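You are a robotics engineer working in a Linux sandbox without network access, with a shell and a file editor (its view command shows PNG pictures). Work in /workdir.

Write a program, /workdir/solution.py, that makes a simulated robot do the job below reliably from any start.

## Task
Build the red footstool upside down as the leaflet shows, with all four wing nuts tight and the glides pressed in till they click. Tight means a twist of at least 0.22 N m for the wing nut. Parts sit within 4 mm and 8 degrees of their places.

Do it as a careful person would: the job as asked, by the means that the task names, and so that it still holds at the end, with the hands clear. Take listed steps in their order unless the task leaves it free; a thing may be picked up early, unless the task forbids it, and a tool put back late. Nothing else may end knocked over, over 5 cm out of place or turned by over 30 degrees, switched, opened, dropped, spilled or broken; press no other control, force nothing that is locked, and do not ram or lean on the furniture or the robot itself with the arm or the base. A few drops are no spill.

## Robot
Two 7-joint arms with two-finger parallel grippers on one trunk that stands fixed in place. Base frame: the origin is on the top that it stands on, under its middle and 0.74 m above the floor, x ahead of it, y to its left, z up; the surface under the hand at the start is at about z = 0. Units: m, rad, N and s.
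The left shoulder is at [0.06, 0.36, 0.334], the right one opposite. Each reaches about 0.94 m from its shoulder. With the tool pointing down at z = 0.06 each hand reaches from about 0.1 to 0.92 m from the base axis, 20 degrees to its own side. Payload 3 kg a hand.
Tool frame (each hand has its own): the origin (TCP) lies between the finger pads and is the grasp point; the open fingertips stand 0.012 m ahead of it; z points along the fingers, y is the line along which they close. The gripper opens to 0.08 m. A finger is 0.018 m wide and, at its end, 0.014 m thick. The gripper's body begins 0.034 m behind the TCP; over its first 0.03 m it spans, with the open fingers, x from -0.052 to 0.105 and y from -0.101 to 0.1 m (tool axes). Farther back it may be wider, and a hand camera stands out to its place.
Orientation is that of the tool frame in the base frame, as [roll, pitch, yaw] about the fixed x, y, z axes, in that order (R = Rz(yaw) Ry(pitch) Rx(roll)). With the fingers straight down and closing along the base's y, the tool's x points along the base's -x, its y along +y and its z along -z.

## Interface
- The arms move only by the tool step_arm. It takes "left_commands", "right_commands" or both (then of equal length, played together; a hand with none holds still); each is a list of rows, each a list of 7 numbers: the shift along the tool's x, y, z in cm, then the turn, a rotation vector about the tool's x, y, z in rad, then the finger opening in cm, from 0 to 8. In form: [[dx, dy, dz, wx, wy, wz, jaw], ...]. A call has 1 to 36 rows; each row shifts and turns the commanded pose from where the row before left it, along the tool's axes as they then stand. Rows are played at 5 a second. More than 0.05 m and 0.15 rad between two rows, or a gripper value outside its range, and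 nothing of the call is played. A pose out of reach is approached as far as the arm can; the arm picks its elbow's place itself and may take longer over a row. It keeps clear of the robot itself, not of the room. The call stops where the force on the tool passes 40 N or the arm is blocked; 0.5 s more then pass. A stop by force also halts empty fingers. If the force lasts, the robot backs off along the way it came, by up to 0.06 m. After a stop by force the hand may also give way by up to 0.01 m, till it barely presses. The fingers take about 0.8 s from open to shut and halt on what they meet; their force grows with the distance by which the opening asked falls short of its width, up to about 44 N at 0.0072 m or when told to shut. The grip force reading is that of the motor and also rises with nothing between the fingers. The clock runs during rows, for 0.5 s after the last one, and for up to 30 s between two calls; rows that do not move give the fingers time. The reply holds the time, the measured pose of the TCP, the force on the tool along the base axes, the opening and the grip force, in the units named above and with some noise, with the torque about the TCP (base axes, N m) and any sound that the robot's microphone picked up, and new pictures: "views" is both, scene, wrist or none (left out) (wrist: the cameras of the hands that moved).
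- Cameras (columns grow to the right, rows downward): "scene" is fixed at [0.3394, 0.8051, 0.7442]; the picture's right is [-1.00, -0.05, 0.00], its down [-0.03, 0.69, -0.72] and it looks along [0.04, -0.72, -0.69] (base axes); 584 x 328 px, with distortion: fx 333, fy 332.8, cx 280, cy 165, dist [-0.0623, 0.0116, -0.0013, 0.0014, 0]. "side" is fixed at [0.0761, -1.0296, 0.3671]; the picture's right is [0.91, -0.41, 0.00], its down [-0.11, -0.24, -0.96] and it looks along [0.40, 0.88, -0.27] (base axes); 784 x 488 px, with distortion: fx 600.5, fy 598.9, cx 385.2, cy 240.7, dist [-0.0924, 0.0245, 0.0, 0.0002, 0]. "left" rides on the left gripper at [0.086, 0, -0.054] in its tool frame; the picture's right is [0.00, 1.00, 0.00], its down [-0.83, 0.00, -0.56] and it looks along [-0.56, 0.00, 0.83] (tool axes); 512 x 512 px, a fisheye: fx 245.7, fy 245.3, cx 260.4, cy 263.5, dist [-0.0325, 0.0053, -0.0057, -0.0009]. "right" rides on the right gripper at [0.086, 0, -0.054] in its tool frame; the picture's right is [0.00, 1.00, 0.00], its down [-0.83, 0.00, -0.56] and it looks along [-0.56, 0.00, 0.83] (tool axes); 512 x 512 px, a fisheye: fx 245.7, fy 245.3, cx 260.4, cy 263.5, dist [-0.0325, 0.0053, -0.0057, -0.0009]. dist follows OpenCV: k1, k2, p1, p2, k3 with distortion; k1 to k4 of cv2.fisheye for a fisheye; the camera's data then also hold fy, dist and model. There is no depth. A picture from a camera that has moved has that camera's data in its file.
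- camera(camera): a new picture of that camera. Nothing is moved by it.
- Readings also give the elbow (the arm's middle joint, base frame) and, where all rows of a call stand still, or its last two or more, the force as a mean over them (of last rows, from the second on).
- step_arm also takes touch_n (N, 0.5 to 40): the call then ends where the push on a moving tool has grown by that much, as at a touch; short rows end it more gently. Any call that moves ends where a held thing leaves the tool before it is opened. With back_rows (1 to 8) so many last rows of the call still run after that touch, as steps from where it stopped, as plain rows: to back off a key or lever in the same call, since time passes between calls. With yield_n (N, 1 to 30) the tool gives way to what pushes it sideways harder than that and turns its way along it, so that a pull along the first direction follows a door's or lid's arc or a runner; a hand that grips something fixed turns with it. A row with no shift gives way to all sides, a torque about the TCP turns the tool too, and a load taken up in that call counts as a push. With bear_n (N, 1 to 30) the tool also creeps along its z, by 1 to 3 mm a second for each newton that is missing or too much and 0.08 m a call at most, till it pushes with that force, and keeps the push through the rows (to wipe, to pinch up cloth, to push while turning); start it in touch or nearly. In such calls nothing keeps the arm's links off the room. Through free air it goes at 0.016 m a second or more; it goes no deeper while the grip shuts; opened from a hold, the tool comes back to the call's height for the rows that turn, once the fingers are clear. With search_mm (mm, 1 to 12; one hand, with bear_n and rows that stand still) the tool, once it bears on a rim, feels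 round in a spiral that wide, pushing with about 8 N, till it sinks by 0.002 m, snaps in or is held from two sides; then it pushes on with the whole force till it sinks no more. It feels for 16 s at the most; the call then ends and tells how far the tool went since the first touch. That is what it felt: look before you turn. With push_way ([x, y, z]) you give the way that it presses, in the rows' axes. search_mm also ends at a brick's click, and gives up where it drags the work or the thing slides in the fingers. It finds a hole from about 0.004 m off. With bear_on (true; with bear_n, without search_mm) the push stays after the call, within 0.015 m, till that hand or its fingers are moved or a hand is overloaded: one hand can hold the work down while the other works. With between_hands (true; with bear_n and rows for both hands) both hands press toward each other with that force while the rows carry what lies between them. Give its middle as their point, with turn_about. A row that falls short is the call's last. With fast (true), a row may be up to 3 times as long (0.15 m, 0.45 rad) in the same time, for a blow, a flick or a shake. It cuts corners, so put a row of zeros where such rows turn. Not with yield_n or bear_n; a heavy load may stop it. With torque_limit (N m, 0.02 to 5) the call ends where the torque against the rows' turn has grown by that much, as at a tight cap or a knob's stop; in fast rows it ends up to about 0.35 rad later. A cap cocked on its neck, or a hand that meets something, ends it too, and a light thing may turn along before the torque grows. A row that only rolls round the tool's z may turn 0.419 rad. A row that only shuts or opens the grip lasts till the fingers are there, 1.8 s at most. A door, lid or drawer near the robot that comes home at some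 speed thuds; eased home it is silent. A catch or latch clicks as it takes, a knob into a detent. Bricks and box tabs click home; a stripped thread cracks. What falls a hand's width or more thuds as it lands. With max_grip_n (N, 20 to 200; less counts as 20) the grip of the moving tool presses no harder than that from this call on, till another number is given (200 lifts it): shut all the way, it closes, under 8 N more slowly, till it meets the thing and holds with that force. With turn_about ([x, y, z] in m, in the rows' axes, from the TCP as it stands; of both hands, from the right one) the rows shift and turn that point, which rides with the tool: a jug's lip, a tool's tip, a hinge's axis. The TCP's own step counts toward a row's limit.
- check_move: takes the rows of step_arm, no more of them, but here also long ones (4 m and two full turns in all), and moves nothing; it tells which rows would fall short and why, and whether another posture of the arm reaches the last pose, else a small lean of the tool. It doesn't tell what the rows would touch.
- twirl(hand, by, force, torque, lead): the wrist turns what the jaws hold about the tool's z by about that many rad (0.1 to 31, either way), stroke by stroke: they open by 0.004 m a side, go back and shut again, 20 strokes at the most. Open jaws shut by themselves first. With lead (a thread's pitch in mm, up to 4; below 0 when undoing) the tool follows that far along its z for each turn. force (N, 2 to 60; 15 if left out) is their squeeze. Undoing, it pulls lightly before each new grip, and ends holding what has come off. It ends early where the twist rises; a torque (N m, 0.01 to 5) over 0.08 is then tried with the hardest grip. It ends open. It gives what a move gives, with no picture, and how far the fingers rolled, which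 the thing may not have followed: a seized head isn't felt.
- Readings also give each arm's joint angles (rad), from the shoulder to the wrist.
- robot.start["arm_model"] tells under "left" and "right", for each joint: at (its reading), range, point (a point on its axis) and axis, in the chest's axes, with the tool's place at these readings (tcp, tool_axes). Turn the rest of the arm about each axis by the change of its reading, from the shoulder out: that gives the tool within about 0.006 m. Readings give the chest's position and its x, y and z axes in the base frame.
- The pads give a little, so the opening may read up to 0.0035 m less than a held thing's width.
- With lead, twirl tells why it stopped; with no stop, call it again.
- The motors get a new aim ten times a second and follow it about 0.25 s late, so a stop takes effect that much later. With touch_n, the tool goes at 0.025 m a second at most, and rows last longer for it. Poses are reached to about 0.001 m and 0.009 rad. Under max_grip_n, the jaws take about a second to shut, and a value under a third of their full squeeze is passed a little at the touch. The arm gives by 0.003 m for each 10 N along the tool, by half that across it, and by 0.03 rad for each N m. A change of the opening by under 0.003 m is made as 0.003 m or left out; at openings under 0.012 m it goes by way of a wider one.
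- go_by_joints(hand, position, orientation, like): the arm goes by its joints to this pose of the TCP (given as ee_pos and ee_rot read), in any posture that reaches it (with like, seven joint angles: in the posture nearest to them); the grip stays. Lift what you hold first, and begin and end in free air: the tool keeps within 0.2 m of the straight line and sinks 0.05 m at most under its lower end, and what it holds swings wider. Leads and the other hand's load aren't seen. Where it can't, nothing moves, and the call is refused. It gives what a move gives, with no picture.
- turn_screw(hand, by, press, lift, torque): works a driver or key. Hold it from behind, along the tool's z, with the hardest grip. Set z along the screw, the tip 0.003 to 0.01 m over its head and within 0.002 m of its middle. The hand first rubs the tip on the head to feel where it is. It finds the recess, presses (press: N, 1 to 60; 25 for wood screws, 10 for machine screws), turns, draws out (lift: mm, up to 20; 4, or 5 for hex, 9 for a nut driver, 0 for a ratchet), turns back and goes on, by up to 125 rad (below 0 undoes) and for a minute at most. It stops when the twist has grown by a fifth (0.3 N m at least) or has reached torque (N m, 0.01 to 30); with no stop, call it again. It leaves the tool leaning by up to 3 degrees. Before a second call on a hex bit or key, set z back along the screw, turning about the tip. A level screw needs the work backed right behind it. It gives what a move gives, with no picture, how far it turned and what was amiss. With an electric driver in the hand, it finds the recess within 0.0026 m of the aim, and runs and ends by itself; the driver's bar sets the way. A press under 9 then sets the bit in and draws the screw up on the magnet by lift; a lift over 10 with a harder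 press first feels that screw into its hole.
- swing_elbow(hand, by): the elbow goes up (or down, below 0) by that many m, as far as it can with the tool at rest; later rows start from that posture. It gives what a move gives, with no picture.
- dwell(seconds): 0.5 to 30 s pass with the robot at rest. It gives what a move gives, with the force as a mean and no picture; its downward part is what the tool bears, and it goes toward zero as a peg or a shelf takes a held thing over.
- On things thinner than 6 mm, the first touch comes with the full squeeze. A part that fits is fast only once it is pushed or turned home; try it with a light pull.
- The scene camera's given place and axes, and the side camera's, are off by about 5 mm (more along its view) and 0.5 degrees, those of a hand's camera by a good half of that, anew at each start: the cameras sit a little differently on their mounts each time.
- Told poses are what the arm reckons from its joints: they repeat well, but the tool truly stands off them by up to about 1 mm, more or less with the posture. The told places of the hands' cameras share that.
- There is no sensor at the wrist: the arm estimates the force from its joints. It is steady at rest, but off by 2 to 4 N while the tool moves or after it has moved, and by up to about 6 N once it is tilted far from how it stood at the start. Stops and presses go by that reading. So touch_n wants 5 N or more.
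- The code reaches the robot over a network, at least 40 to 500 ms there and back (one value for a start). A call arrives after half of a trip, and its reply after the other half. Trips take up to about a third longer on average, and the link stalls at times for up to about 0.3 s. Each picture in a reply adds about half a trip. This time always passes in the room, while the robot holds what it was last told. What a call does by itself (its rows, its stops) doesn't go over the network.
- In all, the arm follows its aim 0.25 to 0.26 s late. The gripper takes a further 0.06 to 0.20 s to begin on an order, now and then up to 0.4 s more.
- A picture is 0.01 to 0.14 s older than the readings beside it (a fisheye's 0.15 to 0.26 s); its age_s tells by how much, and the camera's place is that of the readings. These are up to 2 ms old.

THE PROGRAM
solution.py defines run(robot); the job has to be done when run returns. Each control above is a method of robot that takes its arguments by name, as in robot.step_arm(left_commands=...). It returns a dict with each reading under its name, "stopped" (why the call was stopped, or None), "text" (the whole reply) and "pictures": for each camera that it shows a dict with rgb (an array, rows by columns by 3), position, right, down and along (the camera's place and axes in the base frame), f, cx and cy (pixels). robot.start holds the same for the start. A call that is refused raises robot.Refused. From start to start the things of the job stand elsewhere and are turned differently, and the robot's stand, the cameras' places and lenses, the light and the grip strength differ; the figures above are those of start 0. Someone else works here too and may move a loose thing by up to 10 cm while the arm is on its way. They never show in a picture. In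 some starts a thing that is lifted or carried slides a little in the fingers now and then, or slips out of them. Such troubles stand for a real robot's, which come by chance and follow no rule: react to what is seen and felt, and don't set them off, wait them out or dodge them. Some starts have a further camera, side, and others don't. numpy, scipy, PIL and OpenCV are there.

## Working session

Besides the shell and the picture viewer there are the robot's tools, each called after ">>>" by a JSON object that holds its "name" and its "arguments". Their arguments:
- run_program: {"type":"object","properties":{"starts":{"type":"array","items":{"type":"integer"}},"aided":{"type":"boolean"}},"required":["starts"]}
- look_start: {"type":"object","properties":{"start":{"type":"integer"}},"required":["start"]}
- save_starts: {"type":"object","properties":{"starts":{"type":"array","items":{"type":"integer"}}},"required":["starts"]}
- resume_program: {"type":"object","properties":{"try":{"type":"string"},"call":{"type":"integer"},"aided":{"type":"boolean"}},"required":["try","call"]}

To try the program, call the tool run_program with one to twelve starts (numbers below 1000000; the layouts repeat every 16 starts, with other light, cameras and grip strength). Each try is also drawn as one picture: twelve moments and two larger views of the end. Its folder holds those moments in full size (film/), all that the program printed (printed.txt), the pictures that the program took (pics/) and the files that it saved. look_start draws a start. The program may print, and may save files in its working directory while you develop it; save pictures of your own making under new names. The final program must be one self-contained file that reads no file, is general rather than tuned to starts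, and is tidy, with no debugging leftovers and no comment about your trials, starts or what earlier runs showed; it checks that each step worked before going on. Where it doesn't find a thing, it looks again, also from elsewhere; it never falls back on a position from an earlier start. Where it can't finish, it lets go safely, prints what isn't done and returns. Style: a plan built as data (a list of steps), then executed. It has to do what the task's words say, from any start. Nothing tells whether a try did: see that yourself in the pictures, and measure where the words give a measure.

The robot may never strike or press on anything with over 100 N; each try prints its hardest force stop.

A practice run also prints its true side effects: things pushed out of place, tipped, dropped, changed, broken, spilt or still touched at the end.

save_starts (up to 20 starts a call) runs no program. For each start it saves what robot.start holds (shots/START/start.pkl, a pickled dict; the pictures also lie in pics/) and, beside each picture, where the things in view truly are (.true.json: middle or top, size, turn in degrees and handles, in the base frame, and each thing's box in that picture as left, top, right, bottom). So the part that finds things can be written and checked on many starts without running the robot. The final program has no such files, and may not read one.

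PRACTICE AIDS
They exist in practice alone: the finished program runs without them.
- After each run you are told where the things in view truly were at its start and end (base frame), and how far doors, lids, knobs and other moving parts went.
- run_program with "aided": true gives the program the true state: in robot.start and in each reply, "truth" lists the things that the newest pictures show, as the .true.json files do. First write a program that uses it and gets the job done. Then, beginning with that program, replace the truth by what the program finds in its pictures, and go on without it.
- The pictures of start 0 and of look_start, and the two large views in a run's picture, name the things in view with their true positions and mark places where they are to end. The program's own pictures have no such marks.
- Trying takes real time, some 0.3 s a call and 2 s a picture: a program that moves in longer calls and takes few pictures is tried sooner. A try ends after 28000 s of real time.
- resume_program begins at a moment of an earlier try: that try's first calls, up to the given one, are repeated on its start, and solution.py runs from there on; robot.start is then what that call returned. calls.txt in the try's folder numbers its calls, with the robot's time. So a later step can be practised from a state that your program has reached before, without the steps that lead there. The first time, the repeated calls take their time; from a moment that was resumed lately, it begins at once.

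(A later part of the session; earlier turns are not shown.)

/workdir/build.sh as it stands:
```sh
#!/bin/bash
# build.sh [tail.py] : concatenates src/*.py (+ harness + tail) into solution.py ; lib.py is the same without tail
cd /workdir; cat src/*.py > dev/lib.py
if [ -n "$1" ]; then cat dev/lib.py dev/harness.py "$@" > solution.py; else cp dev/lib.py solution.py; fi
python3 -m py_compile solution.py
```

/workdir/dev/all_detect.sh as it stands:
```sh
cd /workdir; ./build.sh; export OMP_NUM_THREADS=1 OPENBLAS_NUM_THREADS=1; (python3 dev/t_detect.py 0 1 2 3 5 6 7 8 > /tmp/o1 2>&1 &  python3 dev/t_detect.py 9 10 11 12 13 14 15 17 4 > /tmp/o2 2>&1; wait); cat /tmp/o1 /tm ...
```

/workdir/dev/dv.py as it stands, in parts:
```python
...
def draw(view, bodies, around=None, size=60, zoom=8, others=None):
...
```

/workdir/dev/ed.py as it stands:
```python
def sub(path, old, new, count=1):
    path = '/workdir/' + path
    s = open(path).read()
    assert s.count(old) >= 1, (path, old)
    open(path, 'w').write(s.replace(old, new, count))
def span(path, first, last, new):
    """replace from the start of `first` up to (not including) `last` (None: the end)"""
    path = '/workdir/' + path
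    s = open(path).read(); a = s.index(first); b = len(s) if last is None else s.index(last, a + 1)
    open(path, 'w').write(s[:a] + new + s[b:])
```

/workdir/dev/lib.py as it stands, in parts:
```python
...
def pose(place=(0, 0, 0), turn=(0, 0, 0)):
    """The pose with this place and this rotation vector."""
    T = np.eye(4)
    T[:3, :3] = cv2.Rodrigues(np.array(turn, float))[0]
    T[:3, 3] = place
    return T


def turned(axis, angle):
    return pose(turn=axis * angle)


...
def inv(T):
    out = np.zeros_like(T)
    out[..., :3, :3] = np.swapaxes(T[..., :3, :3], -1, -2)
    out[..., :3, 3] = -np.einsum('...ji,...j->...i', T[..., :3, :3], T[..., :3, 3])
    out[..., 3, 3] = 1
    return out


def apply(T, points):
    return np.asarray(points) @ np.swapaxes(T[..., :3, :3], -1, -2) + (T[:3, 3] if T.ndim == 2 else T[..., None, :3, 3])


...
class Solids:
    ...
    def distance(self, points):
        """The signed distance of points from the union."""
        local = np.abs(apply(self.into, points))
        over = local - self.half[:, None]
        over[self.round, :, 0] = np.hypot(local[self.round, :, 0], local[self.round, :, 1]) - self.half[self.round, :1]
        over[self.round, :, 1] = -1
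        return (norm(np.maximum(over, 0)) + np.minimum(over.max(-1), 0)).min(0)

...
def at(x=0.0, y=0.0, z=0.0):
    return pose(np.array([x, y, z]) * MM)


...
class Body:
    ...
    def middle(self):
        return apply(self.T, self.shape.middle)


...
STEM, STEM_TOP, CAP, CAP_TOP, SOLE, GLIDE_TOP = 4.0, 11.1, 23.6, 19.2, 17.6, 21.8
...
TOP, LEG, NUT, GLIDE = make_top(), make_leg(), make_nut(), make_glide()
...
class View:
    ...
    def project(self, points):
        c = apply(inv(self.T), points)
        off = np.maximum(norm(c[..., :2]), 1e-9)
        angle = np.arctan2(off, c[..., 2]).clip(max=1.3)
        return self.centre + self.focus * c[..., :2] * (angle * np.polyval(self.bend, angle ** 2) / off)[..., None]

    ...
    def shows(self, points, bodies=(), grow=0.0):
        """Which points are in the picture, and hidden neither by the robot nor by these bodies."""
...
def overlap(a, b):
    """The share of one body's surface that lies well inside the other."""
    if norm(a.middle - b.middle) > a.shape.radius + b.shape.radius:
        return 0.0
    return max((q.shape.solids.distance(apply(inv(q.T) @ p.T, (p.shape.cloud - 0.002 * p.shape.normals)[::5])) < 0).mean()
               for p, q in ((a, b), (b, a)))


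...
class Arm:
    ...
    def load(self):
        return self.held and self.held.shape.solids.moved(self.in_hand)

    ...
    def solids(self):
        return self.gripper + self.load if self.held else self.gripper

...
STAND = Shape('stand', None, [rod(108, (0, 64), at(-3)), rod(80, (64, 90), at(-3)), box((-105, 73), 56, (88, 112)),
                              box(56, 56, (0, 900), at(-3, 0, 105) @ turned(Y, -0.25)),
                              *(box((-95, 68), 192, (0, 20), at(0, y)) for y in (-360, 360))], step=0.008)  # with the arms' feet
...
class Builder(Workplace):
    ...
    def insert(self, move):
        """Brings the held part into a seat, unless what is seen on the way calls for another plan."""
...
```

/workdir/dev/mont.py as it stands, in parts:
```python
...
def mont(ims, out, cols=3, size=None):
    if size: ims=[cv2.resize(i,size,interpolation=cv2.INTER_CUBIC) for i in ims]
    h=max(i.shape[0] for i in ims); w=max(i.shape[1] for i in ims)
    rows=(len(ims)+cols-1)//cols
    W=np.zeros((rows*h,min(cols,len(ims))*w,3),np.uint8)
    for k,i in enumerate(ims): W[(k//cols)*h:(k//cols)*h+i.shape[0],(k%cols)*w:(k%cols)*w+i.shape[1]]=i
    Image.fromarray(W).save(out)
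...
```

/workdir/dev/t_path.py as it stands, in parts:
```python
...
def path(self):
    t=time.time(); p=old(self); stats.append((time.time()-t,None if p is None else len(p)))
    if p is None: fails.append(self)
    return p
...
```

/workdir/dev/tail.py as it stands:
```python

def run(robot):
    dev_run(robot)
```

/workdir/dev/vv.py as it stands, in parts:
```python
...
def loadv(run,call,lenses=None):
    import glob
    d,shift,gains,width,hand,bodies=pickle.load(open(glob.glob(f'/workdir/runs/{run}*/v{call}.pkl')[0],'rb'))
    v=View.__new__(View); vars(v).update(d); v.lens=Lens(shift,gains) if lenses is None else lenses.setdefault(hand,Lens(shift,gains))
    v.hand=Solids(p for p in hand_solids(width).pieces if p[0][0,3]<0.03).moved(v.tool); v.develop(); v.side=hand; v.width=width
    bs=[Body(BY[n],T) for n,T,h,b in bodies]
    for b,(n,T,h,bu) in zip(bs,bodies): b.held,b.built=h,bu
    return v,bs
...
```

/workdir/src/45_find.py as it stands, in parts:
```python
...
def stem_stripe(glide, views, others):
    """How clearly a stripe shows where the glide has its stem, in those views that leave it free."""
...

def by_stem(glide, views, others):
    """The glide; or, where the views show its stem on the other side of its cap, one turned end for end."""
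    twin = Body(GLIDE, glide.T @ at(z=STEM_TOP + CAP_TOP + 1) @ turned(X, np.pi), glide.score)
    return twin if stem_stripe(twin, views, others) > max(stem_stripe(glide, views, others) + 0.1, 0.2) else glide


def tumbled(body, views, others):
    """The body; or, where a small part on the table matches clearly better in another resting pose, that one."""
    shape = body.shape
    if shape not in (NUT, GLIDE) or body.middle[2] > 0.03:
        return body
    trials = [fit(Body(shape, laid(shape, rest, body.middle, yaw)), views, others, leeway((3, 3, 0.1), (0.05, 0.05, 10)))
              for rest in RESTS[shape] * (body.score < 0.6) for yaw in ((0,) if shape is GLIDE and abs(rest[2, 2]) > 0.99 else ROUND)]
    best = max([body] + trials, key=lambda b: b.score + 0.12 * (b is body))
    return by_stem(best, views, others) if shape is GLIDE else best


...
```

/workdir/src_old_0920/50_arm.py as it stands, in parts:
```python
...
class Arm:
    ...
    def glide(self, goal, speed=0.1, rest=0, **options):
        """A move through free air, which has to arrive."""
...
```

View /workdir/pics/tmp.png

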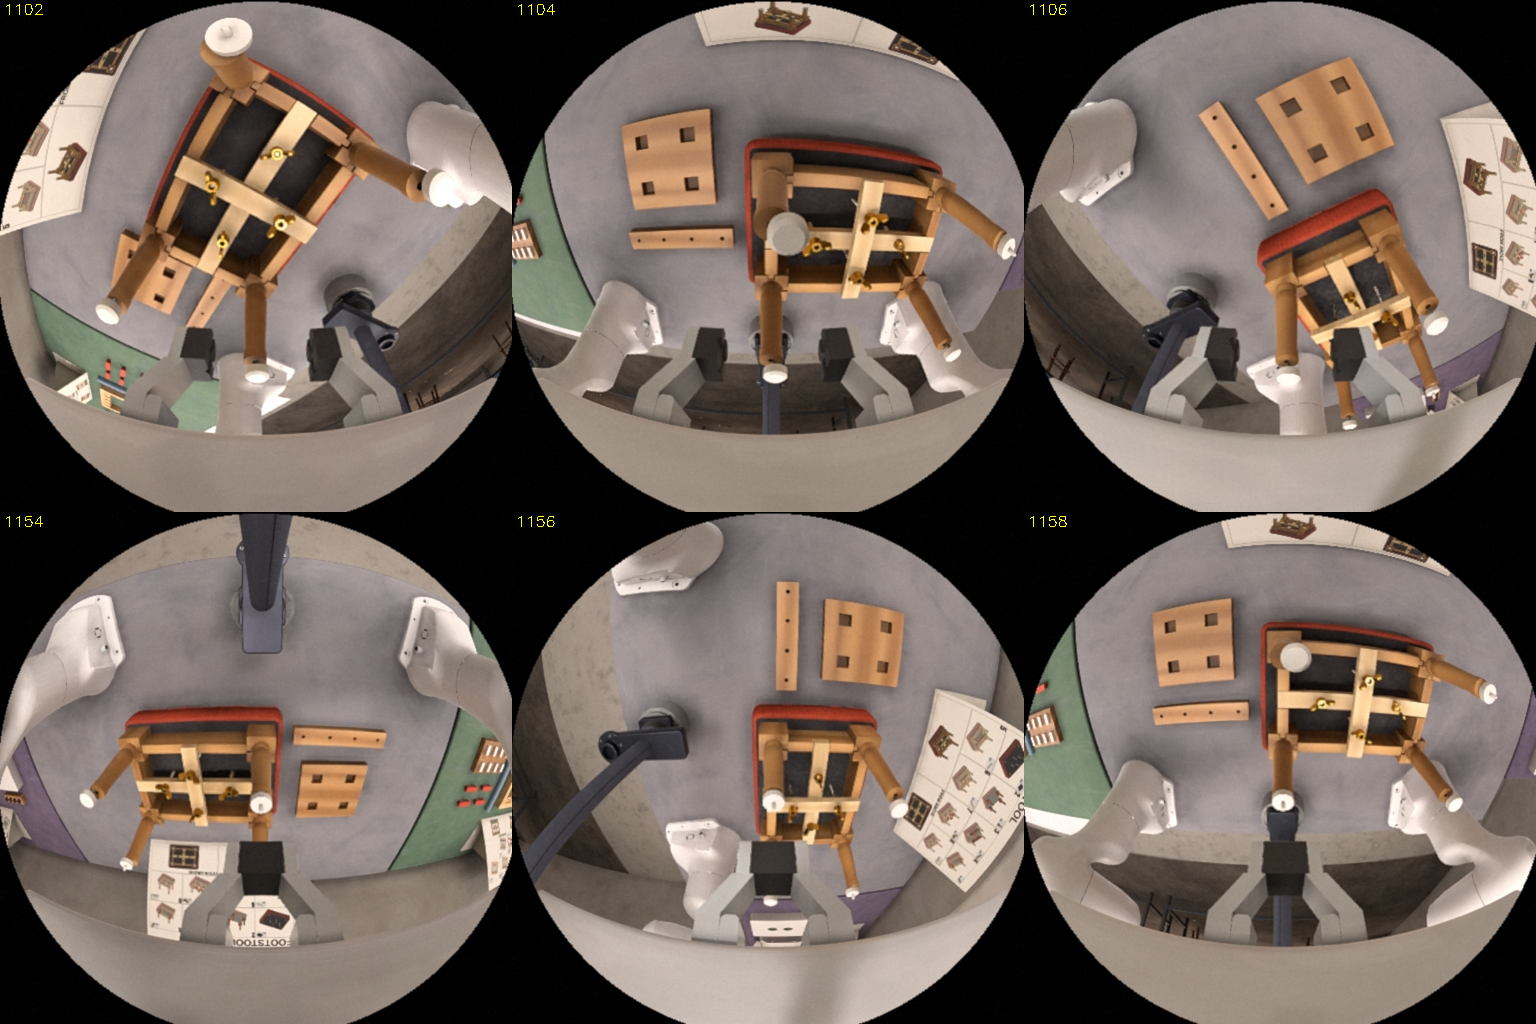

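```bash
cd /workdir/dev; cat > /tmp/e.py <<'E'
from ed import *
span('src/45_find.py','def by_stem(','def tumbled(','''def by_stem(glide, views, others):
    """The glide, or one turned end for end: whichever shows its stem and rests on something."""
    def merit(body):
        points = apply(body.T, GLIDE.cloud[::3])
        borne = any(b.shape.solids.distance(apply(inv(b.T), points)).min() < 0.005 for b in others if b.shape is not GLIDE)
        return stem_stripe(body, views, others) + 0.4 * (abs(points[:, 2].min()) < 0.005 or borne and points[:, 2].min() > 0)

    twin = Body(GLIDE, glide.T @ at(z=STEM_TOP + CAP_TOP + 1) @ turned(X, np.pi), glide.score)
    return twin if merit(twin) > merit(glide) + 0.17 else glide


''')
E
PYTHONPATH=.:$PYTHONPATH python3 /tmp/e.py; cd ..; cat dev/t_detect.py | head -40; time bash dev/all_detect.sh
```

```text
import sys; sys.path.insert(0,'/workdir/dev')
from dv import *
class FakeRobot:
    def __init__(s,n): s.start=pickle.load(open(f'/workdir/shots/{n%16}/start.pkl','rb'))
def detect(n):
    views,lenses=survey(n); shop=Workplace(FakeRobot(n)); it=iter(views)
    shop.look_from=lambda arm,q: next(it); lib.balance=lambda v: None; Arm.rise=lambda s: None
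    t=time.process_time(); shop.survey()
    return views,shop,time.process_time()-t
def report(n,bodies):
    out=[]; used=set()
    for t in truth(n):
        c=[b for b in bodies if b.shape is SH[t['name']] and norm(b.middle-t['centre'])<0.008]
        if not c: out.append(f"MISSING {t['name']} {t['centre']} {t['tilt']}"); continue
        b=c[0]; used.add(b); per={LEG:360,GLIDE:1e-6}.get(b.shape,180)*DEG
        e=wrap(yaw_of(b.T)-t['yaw']*DEG,per)/DEG; tilt=np.arccos(b.T[2,2].clip(-1,1))/DEG
        if (abs(e)>4 and t['tilt']==0) or abs(tilt-t['tilt'])>3: out.append(f"YAW {t['name']} {t['centre']} {e:.0f} tilt {tilt:.0f}/{t['tilt']}")
    for s,k in STOCK.items():
        have=[b for b in bodies if b.shape is s]
        if len(have)<k: out.append(f'lack {s.name} {k-len(have)}')
        out+=[f'FALSE {s.name} {b.middle} {b.score:.2f}' for b in have if b not in used and s not in (NUT,GLIDE,LEAFLET,PLATE,BAR)]
    return out
if __name__=='__main__':
  for n in map(int,sys.argv[1:]):
    views,shop,ts=detect(n); bodies=shop.bodies
    print(n,f'{ts:.0f}s min',min((round(b.score,2),b.shape.name) for b in bodies),report(n,bodies),'glides',[f'{b.score:.2f}'+(f'/{np.arccos(b.T[2,2].clip(-1,1))/DEG:.0f}' if b.T[2,2]<.999 else '') for b in bodies if b.shape is GLIDE],'hints',[(h.shape.name,h.middle.round(2).tolist(),round(h.score,2)) for h in sorted(shop.hints,key=lambda h:-h.score)[:2]],flush=True)
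    pickle.dump([(b.shape.name,b.T,b.score) for b in bodies],open(f'/workdir/data/found{n}.pkl','wb'))
0 22s min (0.43, 'top') [] glides ['0.75', '0.75', '0.73', '0.70'] hints []
1 31s min (0.43, 'top') ['lack glide 1'] glides ['0.71', '0.70', '0.68'] hints [('glide', [0.18, -0.82, 0.03], 0.42), ('glide', [0.09, 0.47, 0.16], 0.3)]
2 21s min (0.38, 'top') [] glides ['0.77', '0.68', '0.67/180', '0.60'] hints []
3 26s min (0.43, 'top') [] glides ['0.70', '0.66', '0.66', '0.73/180'] hints []
5 28s min (0.36, 'top') [] glides ['0.75', '0.72', '0.71', '0.68'] hints []
6 18s min (0.62, 'top') [] glides ['0.71', '0.70', '0.69', '0.74/180'] hints []
7 20s min (0.51, 'top') [] glides ['0.75', '0.73', '0.73', '0.66'] hints []
8 18s min (0.54, 'leg') ['YAW turned leg [0.389, 0.318, 0.096] -16 tilt 0/0', 'YAW turned leg [0.547, 0.437, 0.089] 89 tilt 0/0'] glides ['0.78', '0.76', '0.74', '0.72'] hints []
9 23s min (0.43, 'top') [] glides ['0.78', '0.75', '0.73', '0.70'] hints []
10 14s min (0.41, 'top') [] glides ['0.73', '0.69', '0.68', '0.67'] hints []
11 16s min (0.57, 'top') [] glides ['0.72', '0.72', '0.70', '0.69'] hints []
12 20s min (0.58, 'top') [] glides ['0.74', '0.73', '0.69', '0.67'] hints []
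13 21s min (0.6, 'wing nut') ['YAW wing nut [0.024, 0.143, 0.01] 7 tilt 0/0'] glides ['0.70', '0.67', '0.65', '0.64'] hints []
14 21s min (0.45, 'top') [] glides ['0.75', '0.72', '0.72', '0.72'] hints []
15 22s min (0.53, 'glide') [] glides ['0.69', '0.68', '0.60', '0.53/90'] hints []
17 25s min (0.47, 'top') ['YAW wing nut [0.526, 0.322, 0.01] 4 tilt 0/0'] glides ['0.75', '0.70', '0.68', '0.66'] hints []
4 19s min (0.53, 'top') [] glides ['0.74', '0.72', '0.70', '0.68'] hints []
real	3m9.877s
user	6m5.470s
sys	0m6.153s
```

```bash
cd /workdir; python3 -c "
import pickle,numpy as np
for n,T,s in pickle.load(open('data/found15.pkl','rb')):
    if n=='glide': print(T[:3,3].round(3),T[:3,2].round(2),round(s,2))"; ./build.sh dev/tail.py
```

```text
[0.133 0.009 0.   ] [0. 0. 1.] 0.69
[ 0.458 -0.074 -0.   ] [-0.  0.  1.] 0.68
[ 0.035 -0.075  0.   ] [0. 0. 1.] 0.6
[0.268 0.152 0.012] [ 0.99  0.11 -0.  ] 0.53
```

>>> {"name": "run_program", "arguments": {"starts": [140,143,136,134,133,135]}}

```text
start 140: the program ran to its end; ended at 3450 s after 1563 calls; force stops 0; side effects: none; picture: runs/043_start140/film.png
truly, at the start (base frame, m): padded footstool top middle [0.309, 0.074, 0.069], turned -85.0 degrees; turned leg middle [0.489, 0.183, 0.089], turned -38.0 degrees; turned leg middle [0.139, 0.116, 0.089], turned -174.0 degrees; turned leg middle [0.438, 0.163, 0.02], turned -4.0 degrees; turned leg middle [0.571, 0.365, 0.089], turned 8.0 degrees; long rail middle [0.359, -0.298, 0.024], turned -91.0 degrees; long rail middle [0.456, -0.307, 0.024], turned 56.0 degrees; notched rail middle [0.405, -0.124, 0.024], turned 169.0 degrees; notched rail middle [0.308, -0.238, 0.024], turned -90.0 degrees; long cleat middle [0.255, -0.223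, 0.006], turned -90.0 degrees; short cleat middle [0.01, -0.22, 0.006], turned -42.0 degrees; wing nut middle [0.477, 0.483, 0.01], turned 60.0 degrees; wing nut middle [0.341, 0.527, 0.01], turned -155.0 degrees; wing nut middle [0.397, 0.494, 0.01], turned -107.0 degrees; wing nut middle [0.18, 0.387, 0.01], turned -114.0 degrees; floor glide middle [0.251, 0.584, 0.011], turned -63.0 degrees
truly, at the end (base frame, m): padded footstool top middle [0.281, 0.068, 0.069], turned -92.0 degrees; turned leg middle [0.36, 0.174, 0.144], turned 178.0 degrees; turned leg middle [0.21, 0.18, 0.144], turned -94.0 degrees; turned leg middle [0.202, -0.039, 0.144], turned -1.0 degrees; turned leg middle [0.353, -0.044, 0.144], turned 88.0 degrees; long rail middle [0.205, 0.07, 0.092], turned -92.0 degrees; long rail middle [0.356, 0.065, 0.092], turned -92.0 degrees; notched rail middle [0.277, -0.042, 0.092], turned 178.0 degrees; notched rail middle [0.285, 0.177, 0.092], turned 178.0 degrees; long cleat middle [0.282, 0.067, 0.11], turned -92.0 degrees; short cleat middle [0.281, 0.067, 0.122], turned 178.0 degrees; wing nut middle [0.279, 0.01, 0.126], turned 115.0 degrees; wing nut middle [0.241, 0.069, 0.138], turned -3.0 degrees; wing nut middle [0.321, 0.066, 0.138], turned 41.0 degrees; wing nut middle [0.283, 0.126, 0.126], turned 35.0 degrees; floor glide middle [0.202, -0.039, 0.233], turned -139.0 degrees
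move parts that would get shut in: the right arm finds no free path
move parts that would get shut in: the short cleat is not where it was
move parts that would get shut in: the short cleat is not where it was
move parts that would get shut in: the long rail did not sit in the fingers as it should
tighten the wing nuts: the stool is not where it was
tighten the wing nuts: the top is not to be seen
tighten the wing nuts: the top is not to be seen
DONE 966

start 143: the program ran to its end; ended at 2354 s after 1046 calls; force stops 0; side effects: none; picture: runs/043_start143/film.png
truly, at the start (base frame, m): padded footstool top middle [0.292, -0.117, 0.069], turned -88.0 degrees; turned leg middle [0.342, 0.315, 0.089], turned -56.0 degrees; turned leg middle [-0.007, 0.146, 0.089], turned 68.0 degrees; turned leg middle [0.563, 0.159, 0.089], turned 121.0 degrees; turned leg middle [0.511, -0.013, 0.089], turned 21.0 degrees; long rail middle [0.415, -0.425, 0.024], turned -87.0 degrees; long rail middle [0.474, -0.389, 0.024], turned 94.0 degrees; notched rail middle [0.342, -0.489, 0.024], turned 70.0 degrees; notched rail middle [0.383, -0.642, 0.024], turned 23.0 degrees; long cleat middle [0.279, -0.45, 0.006], turned -87.0 degrees; short cleat middle [0.187, -0.427, 0.006], turned 88.0 degrees; wing nut middle [0.075, -0.059, 0.01], turned 90.0 degrees; wing nut middle [0.137, -0.246, 0.01], turned 15.0 degrees; wing nut middle [0.16, 0.088, 0.01], turned 161.0 degrees; wing nut middle [0.215, 0.32, 0.01], turned -132.0 degrees; floor glide middle [0.036, -0.075, 0.011], turned -87.0 degrees
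truly, at the end (base frame, m): padded footstool top middle [0.293, -0.113, 0.069], turned -88.0 degrees; turned leg middle [0.371, -0.22, 0.144], turned 91.0 degrees; turned leg middle [0.214, -0.006, 0.144], turned -88.0 degrees; turned leg middle [0.221, -0.225, 0.144], turned 2.0 degrees; turned leg middle [0.363, -0.001, 0.144], turned -178.0 degrees; long rail middle [0.217, -0.115, 0.092], turned 92.0 degrees; long rail middle [0.368, -0.11, 0.092], turned -88.0 degrees; notched rail middle [0.296, -0.222, 0.092], turned -178.0 degrees; notched rail middle [0.289, -0.003, 0.092], turned 2.0 degrees; long cleat middle [0.292, -0.114, 0.11], turned 92.0 degrees; short cleat middle [0.292, -0.113, 0.122], turned 2.0 degrees; wing nut middle [0.295, -0.171, 0.126], turned -149.0 degrees; wing nut middle [0.253, -0.114, 0.138], turned -96.0 degrees; wing nut middle [0.333, -0.111, 0.138], turned -23.0 degrees; wing nut middle [0.291, -0.055, 0.126], turned -121.0 degrees; floor glide middle [0.214, -0.006, 0.235], turned -3.0 degrees
set the glides into the legs: the glide is out of reach
set the glides into the legs: the glide is out of reach
set the glides into the legs: the glide is out of reach
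set the glides into the legs: the glide is out of reach
set the glides into the legs: the glide is out of reach
set the glides into the legs: the glide is out of reach
set the glides into the legs: the glide is out of reach
set the glides into the legs: the glide is out of reach
set the glides into the legs: the glide is out of reach
FAILED set the glides into the legs

start 136: the program ran to its end; ended at 2090 s after 1010 calls; force stops 0; side effects: none; picture: runs/043_start136/film.png
truly, at the start (base frame, m): padded footstool top middle [0.339, 0.038, 0.069], turned -92.0 degrees; turned leg middle [0.389, 0.318, 0.096], turned 91.0 degrees; turned leg middle [0.396, 0.501, 0.089], turned 103.0 degrees; turned leg middle [0.547, 0.437, 0.089], turned 151.0 degrees; turned leg middle [0.545, 0.363, 0.089], turned 102.0 degrees; long rail middle [0.409, -0.26, 0.024], turned -79.0 degrees; long rail middle [0.549, 0.002, 0.024], turned -93.0 degrees; notched rail middle [0.481, -0.273, 0.024], turned 87.0 degrees; notched rail middle [0.419, -0.483, 0.024], turned -134.0 degrees; long cleat middle [0.293, -0.27, 0.006], turned 98.0 degrees; short cleat middle [0.142, -0.161, 0.006], turned -8.0 degrees; wing nut middle [0.225, 0.404, 0.01], turned -92.0 degrees; wing nut middle [0.22, 0.229, 0.01], turned -37.0 degrees; wing nut middle [0.326, 0.53, 0.01], turned -144.0 degrees; wing nut middle [0.191, 0.349, 0.01], turned 54.0 degrees; floor glide middle [0.105, 0.235, 0.011], turned -102.0 degrees
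truly, at the end (base frame, m): padded footstool top middle [0.335, 0.037, 0.069], turned -94.0 degrees; turned leg middle [0.267, 0.152, 0.144], turned -95.0 degrees; turned leg middle [0.401, -0.077, 0.144], turned 86.0 degrees; turned leg middle [0.253, -0.067, 0.144], turned -4.0 degrees; turned leg middle [0.416, 0.141, 0.144], turned 176.0 degrees; long rail middle [0.408, 0.032, 0.092], turned -94.0 degrees; long rail middle [0.259, 0.042, 0.092], turned 86.0 degrees; notched rail middle [0.342, 0.147, 0.092], turned 176.0 degrees; notched rail middle [0.327, -0.071, 0.092], turned 176.0 degrees; long cleat middle [0.334, 0.039, 0.11], turned -94.0 degrees; short cleat middle [0.335, 0.036, 0.122], turned -4.0 degrees; wing nut middle [0.331, -0.02, 0.126], turned -78.0 degrees; wing nut middle [0.339, 0.095, 0.126], turned 151.0 degrees; wing nut middle [0.374, 0.035, 0.138], turned 72.0 degrees; wing nut middle [0.295, 0.04, 0.138], turned -99.0 degrees; floor glide middle [0.416, 0.141, 0.233], turned -155.0 degrees
set the legs into the sockets, slots inward: the leg does not go in
lay the short cleat over its studs: the short cleat slipped out of the fingers
DONE 589

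start 134: the program ran to its end; ended at 1817 s after 880 calls; force stops 0; side effects: none; picture: runs/043_start134/film.png
truly, at the start (base frame, m): padded footstool top middle [0.377, 0.046, 0.069], turned -159.0 degrees; turned leg middle [0.571, 0.281, 0.089], turned 108.0 degrees; turned leg middle [0.356, 0.52, 0.02], turned -175.0 degrees; turned leg middle [0.657, 0.368, 0.089], turned 19.0 degrees; turned leg middle [0.449, 0.502, 0.089], turned -158.0 degrees; long rail middle [0.43, -0.281, 0.024], turned -85.0 degrees; long rail middle [0.515, -0.245, 0.024], turned 105.0 degrees; notched rail middle [0.304, -0.235, 0.024], turned 165.0 degrees; notched rail middle [0.355, -0.367, 0.024], turned -77.0 degrees; long cleat middle [0.14, -0.199, 0.006], turned -104.0 degrees; short cleat middle [0.221, -0.393, 0.006], turned -99.0 degrees; wing nut middle [0.214, 0.428, 0.01], turned -163.0 degrees; wing nut middle [0.138, 0.019, 0.01], turned 25.0 degrees; wing nut middle [0.542, 0.368, 0.01], turned -45.0 degrees; wing nut middle [0.158, 0.295, 0.01], turned 91.0 degrees; floor glide middle [0.211, 0.371, 0.011], turned 114.0 degrees
truly, at the end (base frame, m): padded footstool top middle [0.371, 0.05, 0.069], turned -163.0 degrees; turned leg middle [0.289, -0.055, 0.144], turned 18.0 degrees; turned leg middle [0.499, 0.011, 0.144], turned 107.0 degrees; turned leg middle [0.244, 0.088, 0.144], turned -72.0 degrees; turned leg middle [0.453, 0.154, 0.144], turned -163.0 degrees; long rail middle [0.395, -0.022, 0.092], turned 17.0 degrees; long rail middle [0.348, 0.122, 0.092], turned 17.0 degrees; notched rail middle [0.477, 0.083, 0.092], turned 107.0 degrees; notched rail middle [0.265, 0.016, 0.092], turned 107.0 degrees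; long cleat middle [0.371, 0.05, 0.11], turned 18.0 degrees; short cleat middle [0.371, 0.051, 0.122], turned -73.0 degrees; wing nut middle [0.359, 0.088, 0.138], turned 40.0 degrees; wing nut middle [0.383, 0.011, 0.138], turned -174.0 degrees; wing nut middle [0.426, 0.067, 0.126], turned -66.0 degrees; wing nut middle [0.316, 0.032, 0.126], turned 42.0 degrees; floor glide middle [0.453, 0.154, 0.233], turned 19.0 degrees
DONE 561

start 133: the program ran to its end; ended at 2034 s after 952 calls; force stops 0; side effects: none; picture: runs/043_start133/film.png
truly, at the start (base frame, m): padded footstool top middle [0.358, -0.02, 0.069], turned -90.0 degrees; turned leg middle [0.245, 0.23, 0.027], turned 147.0 degrees; turned leg middle [0.558, 0.238, 0.089], turned -169.0 degrees; turned leg middle [0.55, 0.356, 0.089], turned 90.0 degrees; turned leg middle [0.426, 0.415, 0.089], turned 99.0 degrees; long rail middle [0.471, -0.303, 0.024], turned 136.0 degrees; long rail middle [0.532, -0.114, 0.024], turned -97.0 degrees; notched rail middle [0.319, -0.313, 0.024], turned -58.0 degrees; notched rail middle [0.667, -0.319, 0.024], turned -135.0 degrees; long cleat middle [0.374, -0.475, 0.006], turned 16.0 degrees; short cleat middle [0.151, -0.218, 0.006], turned -58.0 degrees; wing nut middle [0.205, -0.092, 0.01], turned 83.0 degrees; wing nut middle [0.144, 0.104, 0.01], turned -56.0 degrees; wing nut middle [0.202, 0.129, 0.01], turned 66.0 degrees; wing nut middle [0.291, 0.448, 0.01], turned 157.0 degrees; floor glide middle [0.214, 0.349, 0.011], turned 103.0 degrees
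truly, at the end (base frame, m): padded footstool top middle [0.359, -0.019, 0.069], turned -91.0 degrees; turned leg middle [0.437, 0.089, 0.144], turned 179.0 degrees; turned leg middle [0.287, 0.093, 0.144], turned -92.0 degrees; turned leg middle [0.282, -0.127, 0.144], turned -1.0 degrees; turned leg middle [0.432, -0.13, 0.144], turned 88.0 degrees; long rail middle [0.435, -0.021, 0.092], turned -91.0 degrees; long rail middle [0.283, -0.018, 0.092], turned 89.0 degrees; notched rail middle [0.357, -0.13, 0.092], turned -1.0 degrees; notched rail middle [0.361, 0.09, 0.092], turned 179.0 degrees; long cleat middle [0.359, -0.02, 0.11], turned 89.0 degrees; short cleat middle [0.36, -0.019, 0.122], turned 179.0 degrees; wing nut middle [0.358, -0.076, 0.126], turned -75.0 degrees; wing nut middle [0.399, -0.019, 0.138], turned -136.0 degrees; wing nut middle [0.36, 0.039, 0.126], turned 151.0 degrees; wing nut middle [0.319, -0.018, 0.138], turned -117.0 degrees; floor glide middle [0.287, 0.093, 0.233], turned 114.0 degrees
set the glides into the legs: the glide is not where it was
DONE 455

start 135: the program ran to its end; ended at 2220 s after 974 calls; force stops 0; side effects: none; picture: runs/043_start135/film.png
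truly, at the start (base frame, m): padded footstool top middle [0.358, 0.08, 0.069], turned -90.0 degrees; turned leg middle [0.196, 0.119, 0.089], turned -177.0 degrees; turned leg middle [0.389, 0.321, 0.096], turned 90.0 degrees; turned leg middle [0.554, 0.464, 0.089], turned -160.0 degrees; turned leg middle [0.525, 0.195, 0.089], turned 32.0 degrees; long rail middle [0.517, 0.004, 0.024], turned -86.0 degrees; long rail middle [0.497, -0.212, 0.024], turned 76.0 degrees; notched rail middle [0.146, -0.076, 0.024], turned -84.0 degrees; notched rail middle [0.495, -0.364, 0.024], turned -16.0 degrees; long cleat middle [0.368, -0.221, 0.006], turned -108.0 degrees; short cleat middle [0.225, -0.256, 0.006], turned 73.0 degrees; wing nut middle [0.345, 0.565, 0.01], turned 104.0 degrees; wing nut middle [0.379, 0.512, 0.01], turned -132.0 degrees; wing nut middle [0.148, 0.539, 0.01], turned 174.0 degrees; wing nut middle [0.25, 0.369, 0.01], turned 120.0 degrees; floor glide middle [0.461, 0.255, 0.011], turned 58.0 degrees
truly, at the end (base frame, m): padded footstool top middle [0.358, 0.08, 0.069], turned -90.0 degrees; turned leg middle [0.282, 0.189, 0.144], turned -90.0 degrees; turned leg middle [0.433, 0.19, 0.144], turned -179.0 degrees; turned leg middle [0.434, -0.029, 0.144], turned 91.0 degrees; turned leg middle [0.284, -0.031, 0.144], turned 1.0 degrees; long rail middle [0.433, 0.08, 0.092], turned 90.0 degrees; long rail middle [0.283, 0.079, 0.092], turned 90.0 degrees; notched rail middle [0.359, -0.029, 0.092], turned -180.0 degrees; notched rail middle [0.357, 0.19, 0.092], turned -180.0 degrees; long cleat middle [0.358, 0.081, 0.11], turned 90.0 degrees; short cleat middle [0.359, 0.08, 0.122], turned 1.0 degrees; wing nut middle [0.398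, 0.08, 0.138], turned -133.0 degrees; wing nut middle [0.359, 0.022, 0.126], turned -11.0 degrees; wing nut middle [0.358, 0.138, 0.126], turned -85.0 degrees; wing nut middle [0.318, 0.08, 0.138], turned 51.0 degrees; floor glide middle [0.433, 0.19, 0.233], turned -176.0 degrees
move parts that would get shut in: the glide slipped out of the fingers
slide the notched rails into the slots, notch up: the notched rail slipped out of the fingers
lay the long cleat over its studs: the long cleat is not where it was
start the wing nuts on the studs: the left arm finds no free path
DONE 471
```

```bash
cd /workdir; grep -nE "^(!!|-- (loosen|rake|aside|review|choose glide)|== saved s(1_|8_4|9_4|10))|glide score" runs/043_start143/log.txt | cut -c1-160 | head -75
```

```text
53:  found glide score 0.72 at [133.2    7.12  -0.  ] yaw -47.5 tilt 0.0 moved [0. 0. 0.] [0. 0. 0.]
54:  found glide score 0.71 at [457.52 -74.91  -0.  ] yaw -176.9 tilt 0.0 moved [0. 0. 0.] [0. 0. 0.]
55:  found glide score 0.67 at [ 35.52 -76.77  -0.01] yaw 22.0 tilt 0.0 moved [0. 0. 0.] [0. 0. 0.]
56:  found glide score 0.57 at [ 62.55 277.67  21.8 ] yaw -180.0 tilt 180.0 moved [0. 0. 0.] [0. 0. 0.]
76:-- loosen wing nut [ 136.83 -247.61   10.89]
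77:-- aside wing nut: None (0.1s)
78:!! TROUBLE the wing nut cannot be set aside < make_room <lambda> _loosen loosen put_aside
79:-- rake long rail: None (7.3s)
80:-- rake long cleat: None (10.0s)
81:-- rake short cleat: None (3.6s)
82:-- rake short cleat: r19.5 x65 z14 p-10 w24 from [ 187. -428.    0.] SPOT tilt0 to [520. 340.   0.] (5.9s)
114:-- loosen wing nut [ 136.83 -247.61   10.89]
115:-- aside wing nut: None (0.1s)
116:!! TROUBLE the wing nut cannot be set aside < make_room <lambda> _loosen loosen put_aside
117:-- rake long rail: None (11.7s)
118:-- rake long cleat: None (14.6s)
119:-- rake short cleat: l12.9 x-32 z16 p-30 w24 d4 from [519. 339.  -0.] SPOT tilt90 to [ 150. -269.   83.] (6.0s) [-74.55  75.68   0.  ] result [  66.65 -176.
147:-- aside short cleat: l0.9 x-30 z17 p-29 w24 held SPOT tilt0 to [520. 340.   0.] (0.3s)
159:-- review [  66.65 -176.37   10.89]
170:  refit glide score 0.66 at [133.15   6.71  -0.  ] yaw -47.5 tilt 0.0 moved [ 0.27 -0.32 -0.  ] [-0. -0.  0.]
171:  refit glide score 0.65 at [ 35.73 -76.41  -0.01] yaw 22.0 tilt 0.0 moved [ 0.33  0.26 -0.  ] [-0.  0.  0.]
173:-- loosen glide [133.15   6.71  10.9 ]
174:-- aside glide: l1.1 x0 z24 p-0 w24 from [133.   7.  -0.] SPOT tilt0 to [600. 320.   0.] (0.4s)
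179:  refit glide score 0.67 at [133.82   7.85  -0.  ] yaw 154.6 tilt 0.0 moved [-0.11 -1.32  0.  ] [ 0. -0. -0.]
182:  refit glide score 0.45 at [133.64   7.62   0.  ] yaw 154.6 tilt 0.0 moved [0.06 0.28 0.  ] [ 0. -0. -0.]
187:  held glide score 0.24 at [133.31   8.3   64.92] yaw 154.8 tilt 0.2 moved [-0.42  0.14 -0.12] [ 0.07  0.11 -0.  ]
192:  held glide score 0.34 at [600.39 319.86  65.05] yaw -0.2 tilt 0.2 moved [ 0.38 -0.12  0.26] [-0.07 -0.14 -0.  ]
198:  refit glide score 0.75 at [599.31 319.18   0.  ] yaw -0.0 tilt 0.0 moved [-0.69 -0.82  0.  ] [ 0.  0. -0.]
199:-- loosen glide [ 62.55 277.67  10.9 ]
200:-- aside glide: None (0.3s)
201:!! TROUBLE the glide cannot be set aside < make_room <lambda> _loosen loosen put_aside
202:!! TROUBLE the glide cannot be raked out < make_room <lambda> _loosen loosen rake
203:-- aside leg: r2.5 x0 z152 p-10 w24 from [ -7. 144.  -0.] SPOT tilt0 to [ 600. -600.    0.] (2.3s)
235:-- loosen glide [ 62.55 277.67  10.9 ]
236:-- aside glide: None (0.2s)
237:!! TROUBLE the glide cannot be set aside < make_room <lambda> _loosen loosen put_aside
238:!! TROUBLE the glide cannot be raked out < make_room <lambda> _loosen loosen rake
239:-- aside wing nut: r2.5 x0 z14 p-10 w14 from [214. 318.   0.] SPOT tilt0 to [160. 160.   0.] (0.4s)
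267:-- loosen glide [ 62.55 277.67  10.9 ]
268:-- aside glide: None (0.3s)
269:!! TROUBLE the glide cannot be set aside < make_room <lambda> _loosen loosen put_aside
270:!! TROUBLE the glide cannot be raked out < make_room <lambda> _loosen loosen rake
271:-- aside wing nut: r1.0 x0 z13 p-0 w14 from [160. 160.   0.] SPOT tilt0 to [ 600. -440.    0.] (0.2s)
295:-- loosen glide [ 62.55 277.67  10.9 ]
296:-- aside glide: None (0.3s)
297:!! TROUBLE the glide cannot be set aside < make_room <lambda> _loosen loosen put_aside
298:!! TROUBLE the glide cannot be raked out < make_room <lambda> _loosen loosen rake
299:!! TROUBLE the glide is out of reach < action make_room <lambda> _loosen loosen
300:== saved s1_1 at call 184, cpu 215 t520 mem 666
882:-- loosen wing nut [ 74.2  -61.06  10.89]
883:-- aside wing nut: None (0.1s)
884:!! TROUBLE the wing nut cannot be set aside < set_in <lambda> _loosen loosen put_aside
885:-- aside glide: l1.2 x0 z26 p-20 w24 from [ 36. -76.  -0.] SPOT tilt0 to [540. 240.   0.] (0.6s)
891:  refit glide score 0.70 at [ 36.14 -75.73  -0.  ] yaw 125.6 tilt 0.0 moved [ 0.31 -0.73  0.  ] [-0.  0.  0.]
894:  refit glide score 0.63 at [ 36.35 -76.08  -0.  ] yaw 125.6 tilt 0.0 moved [-0.4   0.02  0.  ] [-0. -0. -0.]
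899:  held glide score 0.49 at [ 36.38 -76.24  65.88] yaw 125.8 tilt 1.7 moved [ 0.05  0.23 -1.  ] [ 0.15 -1.59 -0.23]
906:  held glide score 0.63 at [539.96 239.68  65.35] yaw 90.1 tilt 1.2 moved [-0.02  0.12  0.14] [ 0.07  0.38 -0.11]
912:  refit glide score 0.50 at [539.99 240.14   0.  ] yaw 90.0 tilt 0.0 moved [0.14 0.01 0.  ] [ 0. -0. -0.]
951:== saved s8_4 at call 624, cpu 325 t1450 mem 666
1376:== saved s9_4 at call 920, cpu 398 t2093 mem 666
1377:-- choose glide: l0.3 x0 z24 p-0 w24 d4 from [599. 319.   0.] to [362.  -1. 222.] (1.2s)
1382:  refit glide score 0.73 at [599.1  319.14   0.  ] yaw -65.8 tilt 0.0 moved [-0.05 -0.21  0.  ] [-0.  0.  0.]
1385:  refit glide score 0.70 at [599.1  319.33   0.01] yaw -65.8 tilt 0.0 moved [-0.17  0.07  0.  ] [-0. -0.  0.]
1390:  held glide score 0.20 at [598.91 319.11  64.63] yaw -65.9 tilt 0.2 moved [ 0.19 -0.05  0.07] [-0.04 -0.04 -0.  ]
1394:  held glide score 0.42 at [363.07  -1.07 257.01] yaw -141.6 tilt 0.1 moved [ 0.41  0.01 -0.18] [ 0.01 -0.3   0.  ]
1400:  held glide score 0.39 at [363.    -0.91 241.18] yaw -142.1 tilt 0.3 moved [-0.03  0.11 -0.16] [ 0.06 -0.1   0.  ]
1410:== saved s10_1 at call 941, cpu 402 t2128 mem 666
1411:-- choose glide: l0.5 x0 z24 p-0 w24 d4 from [540. 240.   0.] to [214.  -6. 222.] (1.1s)
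1416:  refit glide score 0.73 at [539.45 240.1    0.01] yaw -87.1 tilt 0.0 moved [ 0.01 -0.55  0.  ] [-0. -0.  0.]
1419:  refit glide score 0.74 at [539.55 240.29   0.01] yaw -87.1 tilt 0.0 moved [-0.19  0.12  0.01] [-0. -0.  0.]
1424:  held glide score 0.35 at [538.97 240.34  63.78] yaw -87.2 tilt 0.1 moved [ 0.14 -0.15  0.02] [-0.09  0.05  0.  ]
1428:  held glide score 0.45 at [212.79  -6.93 256.65] yaw 32.3 tilt 0.3 moved [ 1.1  -0.22  0.63] [-0.1  -0.34 -0.  ]
1434:  held glide score 0.50 at [213.55  -7.59 241.08] yaw 31.8 tilt 0.1 moved [ 0.06 -0.   -0.22] [ 0.01 -0.18  0.  ]
1444:== saved s10_2 at call 962, cpu 407 t2162 mem 666
1445:-- choose glide: l1.5 x0 z25 p-10 w24 d4 from [458. -75.  -0.] to [ 222. -226.  222.] (1.4s)
```

```bash
cd /workdir/dev; cat > /tmp/t.py <<'E'
import sys,glob; sys.path.insert(0,'/workdir/dev')
from vv import *
ims=[]
g=Body(GLIDE,pose((0.06255,0.27767,0.0218))@turned(X,np.pi))
print(overlap(g,Body(STAND,np.eye(4))))
for c in range(1,40):
    if glob.glob(f'/workdir/runs/043_start143/v{c}.pkl'):
        v,bs=loadv('043_start143',c)
        if v.shows(g.middle[None])[0]:
            x,y=v.project(g.middle[None])[0].astype(int); im=draw(v,[g],zoom=4); im=np.pad(im,((200,200),(200,200),(0,0)))[4*y:4*y+400,4*x:4*x+400].copy(); cv2.putText(im,str(c),(3,14),0,0.5,(255,255,0)); ims.append(im)
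mont(ims[:4],'/workdir/pics/tmp.png',4)
E
OMP_NUM_THREADS=1 python3 /tmp/t.py; cd ..; grep -nE "^(!!|-- (loosen|rake|aside|review)|== saved)" runs/043_start140/log.txt | cut -c1-150 | head -100
```

```text
0.72
83:== saved s0_1 at call 33, cpu 44 t92 mem 358
84:-- loosen leg [438.93 163.24  21.16]
85:-- aside leg: None (0.3s)
86:!! TROUBLE the leg cannot be set aside < make_room <lambda> _loosen loosen put_aside
87:-- aside leg: r0.4 x0 z152 p-0 w24 from [490. 183.  -0.] SPOT tilt0 to [ 600. -400.    0.] (0.3s)
113:-- loosen leg [438.93 163.24  21.16]
114:-- aside leg: None (0.2s)
115:!! TROUBLE the leg cannot be set aside < make_room <lambda> _loosen loosen put_aside
116:-- rake long rail: None (4.5s)
117:-- rake long cleat: None (3.0s)
118:-- rake short cleat: r13.0 x-32 z16 p50 w24 d4 from [  10. -220.    0.] SPOT tilt90 to [417. 247.  83.] (1.7s) [49.83 -4.17  0.  ] result [492.66 
120:!! TROUBLE the right arm finds no free path < rake carry take travel follow_path
121:-- review [ 600.9 -398.4  232. ]
131:-- loosen leg [438.93 163.24  21.16]
132:-- aside leg: None (0.2s)
133:!! TROUBLE the leg cannot be set aside < make_room <lambda> _loosen loosen put_aside
134:-- rake long rail: None (4.2s)
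135:-- rake long cleat: None (2.0s)
136:-- rake short cleat: r13.4 x-65 z16 p-30 w24 d4 from [  10. -220.    0.] SPOT tilt90 to [417. 247.  83.] (1.4s) [49.83 -4.17  0.  ] result [492.66
160:-- aside short cleat: r9.3 x-67 z16 p-70 w24 held SPOT tilt70 to [ 594. -280.   80.] (0.2s)
172:!! TROUBLE the short cleat is not where it was < rake put_aside carry set_down see
173:-- review [ 585.9 -279.2  216.3]
184:-- loosen leg [438.93 163.24  21.16]
185:-- aside leg: None (0.3s)
186:!! TROUBLE the leg cannot be set aside < make_room <lambda> _loosen loosen put_aside
187:-- rake long rail: None (5.9s)
188:-- rake long cleat: None (3.1s)
189:-- rake short cleat: r14.4 x-65 z18 p-30 w24 d4 from [ 544. -327.    0.] SPOT tilt90 to [406. 248.  83.] (1.1s) [49.83 -4.17  0.  ] result [492.66
214:-- aside short cleat: r9.6 x-65 z17 p-31 w24 held SPOT tilt31 to [ 597. -280.   45.] (0.8s)
225:!! TROUBLE the short cleat is not where it was < rake put_aside carry set_down see
226:-- review [ 550.1 -279.6  157.1]
238:-- loosen wing nut [180.82 387.47  10.89]
239:-- aside wing nut: None (0.8s)
240:!! TROUBLE the wing nut cannot be set aside < make_room <lambda> _loosen loosen put_aside
241:-- rake long rail: None (6.4s)
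242:-- rake long cleat: None (7.0s)
243:-- rake short cleat: l13.9 x-12 z18 p30 w24 d4 from [ 588. -280.    0.] SPOT tilt90 to [171. 353.  83.] (6.0s) [ 15.97 144.12   0.  ] result [196.
270:-- aside short cleat: l0.7 x-12 z16 p30 w24 held SPOT tilt0 to [560. 540.   0.] (0.4s)
283:-- review [196.25 526.62  10.89]
297:-- loosen glide [179.08 269.41  10.91]
298:-- aside glide: None (1.2s)
299:!! TROUBLE the glide cannot be set aside < make_room <lambda> _loosen loosen put_aside
300:-- rake long rail: r14.0 x0 z30 p-20 w16 d4 from [ 456. -307.    0.] SPOT tilt90 to [154. 293.  94.] (3.9s) [  1.46 -29.96   0.  ] result [180.29 
301:-- rake long cleat: None (3.5s)
302:-- rake short cleat: l14.7 x-20 z15 p-20 w24 d4 from [561. 541.   0.] SPOT tilt90 to [172. 298.  83.] (2.2s) [  1.46 -29.96   0.  ] result [180.29
324:!! TROUBLE the long rail did not sit in the fingers as it should < _loosen loosen rake carry take
325:-- review [ 455.9 -306.3  103.8]
338:-- loosen glide [179.08 269.41  10.91]
339:-- aside glide: None (0.9s)
340:!! TROUBLE the glide cannot be set aside < make_room <lambda> _loosen loosen put_aside
341:-- rake long rail: r14.3 x-15 z30 p20 w16 d4 from [ 457. -307.    0.] SPOT tilt90 to [154. 293.  94.] (4.6s) [  1.46 -29.96   0.  ] result [180.29
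342:-- rake long cleat: None (2.0s)
343:-- rake short cleat: l15.0 x-20 z15 p-20 w24 d4 from [561. 541.   0.] SPOT tilt90 to [172. 298.  83.] (2.4s) [  1.46 -29.96   0.  ] result [180.29
366:-- aside long rail: r0.9 x-16 z30 p20 w17 held SPOT tilt0 to [ 560. -240.    0.] (1.1s)
378:-- review [180.29 244.44  10.91]
391:-- loosen glide [183.28 239.2   10.91]
392:-- aside glide: r2.4 x0 z24 p-0 w24 from [183. 239.   0.] SPOT tilt0 to [ 460. -260.    0.] (0.8s)
397:-- loosen glide [183.98 237.81  11.8 ]
398:-- aside glide: None (0.7s)
399:!! TROUBLE the glide cannot be set aside < make_room <lambda> _loosen loosen put_aside
400:-- rake long rail: r24.0 x-15 z30 p-20 w16 d4 from [ 560. -241.    0.] SPOT tilt90 to [200. 243.  94.] (3.0s) [-47.62 -15.24   0.  ] result [144.4
401:-- rake long cleat: None (2.7s)
402:-- rake short cleat: l18.5 x-65 z15 p-20 w24 d4 from [561. 541.   0.] SPOT tilt90 to [154. 236.  83.] (2.8s) [104.88   5.03   0.  ] result [287.19
431:-- aside short cleat: l1.2 x-65 z14 p-20 w24 d3 held SPOT tilt0 to [560. 540.   0.] (0.4s)
443:-- review [283.87 242.59  11.8 ]
461:-- loosen glide [280.38 259.7   11.8 ]
462:-- aside glide: None (0.6s)
463:!! TROUBLE the glide cannot be set aside < make_room <lambda> _loosen loosen put_aside
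464:-- rake long rail: None (2.4s)
465:-- rake long cleat: None (0.6s)
466:-- rake short cleat: l22.7 x-20 z15 p-20 w24 d4 from [561. 540.   0.] SPOT tilt90 to [259. 237.  83.] (1.0s) [20.37 22.02  0.  ] result [296.93 28
494:-- aside short cleat: l1.0 x-19 z13 p-20 w24 d3 held SPOT tilt0 to [560. 540.   0.] (0.5s)
506:-- review [297.36 278.06  11.8 ]
524:-- loosen glide [309.76 260.8   11.8 ]
525:-- aside glide: None (0.6s)
526:!! TROUBLE the glide cannot be set aside < make_room <lambda> _loosen loosen put_aside
527:-- rake long rail: None (2.4s)
528:-- rake long cleat: None (0.7s)
529:-- rake short cleat: l24.2 x-12 z16 p-30 w24 d4 from [561. 539.   0.] SPOT tilt90 to [283. 245.  83.] (2.9s) [25.76 15.38  0.  ] result [331.07 28
557:-- aside short cleat: l1.1 x-12 z15 p-31 w24 d3 held SPOT tilt0 to [560. 540.   0.] (0.4s)
569:-- review [331.23 273.62  11.8 ]
584:-- loosen glide [333.39 264.26  11.8 ]
585:-- aside glide: None (0.7s)
586:!! TROUBLE the glide cannot be set aside < make_room <lambda> _loosen loosen put_aside
587:-- rake long rail: r26.0 x-15 z30 p-20 w16 d4 from [ 560. -241.    0.] SPOT tilt90 to [352. 261.  94.] (4.2s) [-49.03   9.79   0.  ] result [288.5
588:-- rake long cleat: None (0.5s)
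589:-- rake short cleat: l17.9 x-65 z15 p-20 w24 d4 from [561. 540.   0.] SPOT tilt90 to [304. 268.  83.] (0.8s) [144.7    9.38   0.  ] result [472.39
615:-- aside short cleat: l0.9 x-65 z15 p-20 w24 held SPOT tilt0 to [560. 540.   0.] (0.4s)
627:-- review [473.09 273.32  11.8 ]
642:-- loosen glide [348.89 250.    11.8 ]
643:-- aside glide: None (0.5s)
644:!! TROUBLE the glide cannot be set aside < make_room <lambda> _loosen loosen put_aside
645:-- rake long rail: None (4.8s)
646:-- rake long cleat: None (1.1s)
647:-- rake short cleat: l22.7 x-20 z16 p40 w24 d4 from [560. 540.   0.] SPOT tilt90 to [323. 236.  83.] (2.4s) [44.34 23.58  0.  ] result [396.59 278
672:-- aside short cleat: l1.2 x-20 z14 p40 w24 d3 held SPOT tilt0 to [560. 540.   0.] (0.5s)
684:-- review [388.62 271.13  11.8 ]
699:-- loosen glide [389.93 269.9   11.8 ]
700:-- aside glide: None (0.7s)
701:!! TROUBLE the glide cannot be set aside < make_room <lambda> _loosen loosen put_aside
```

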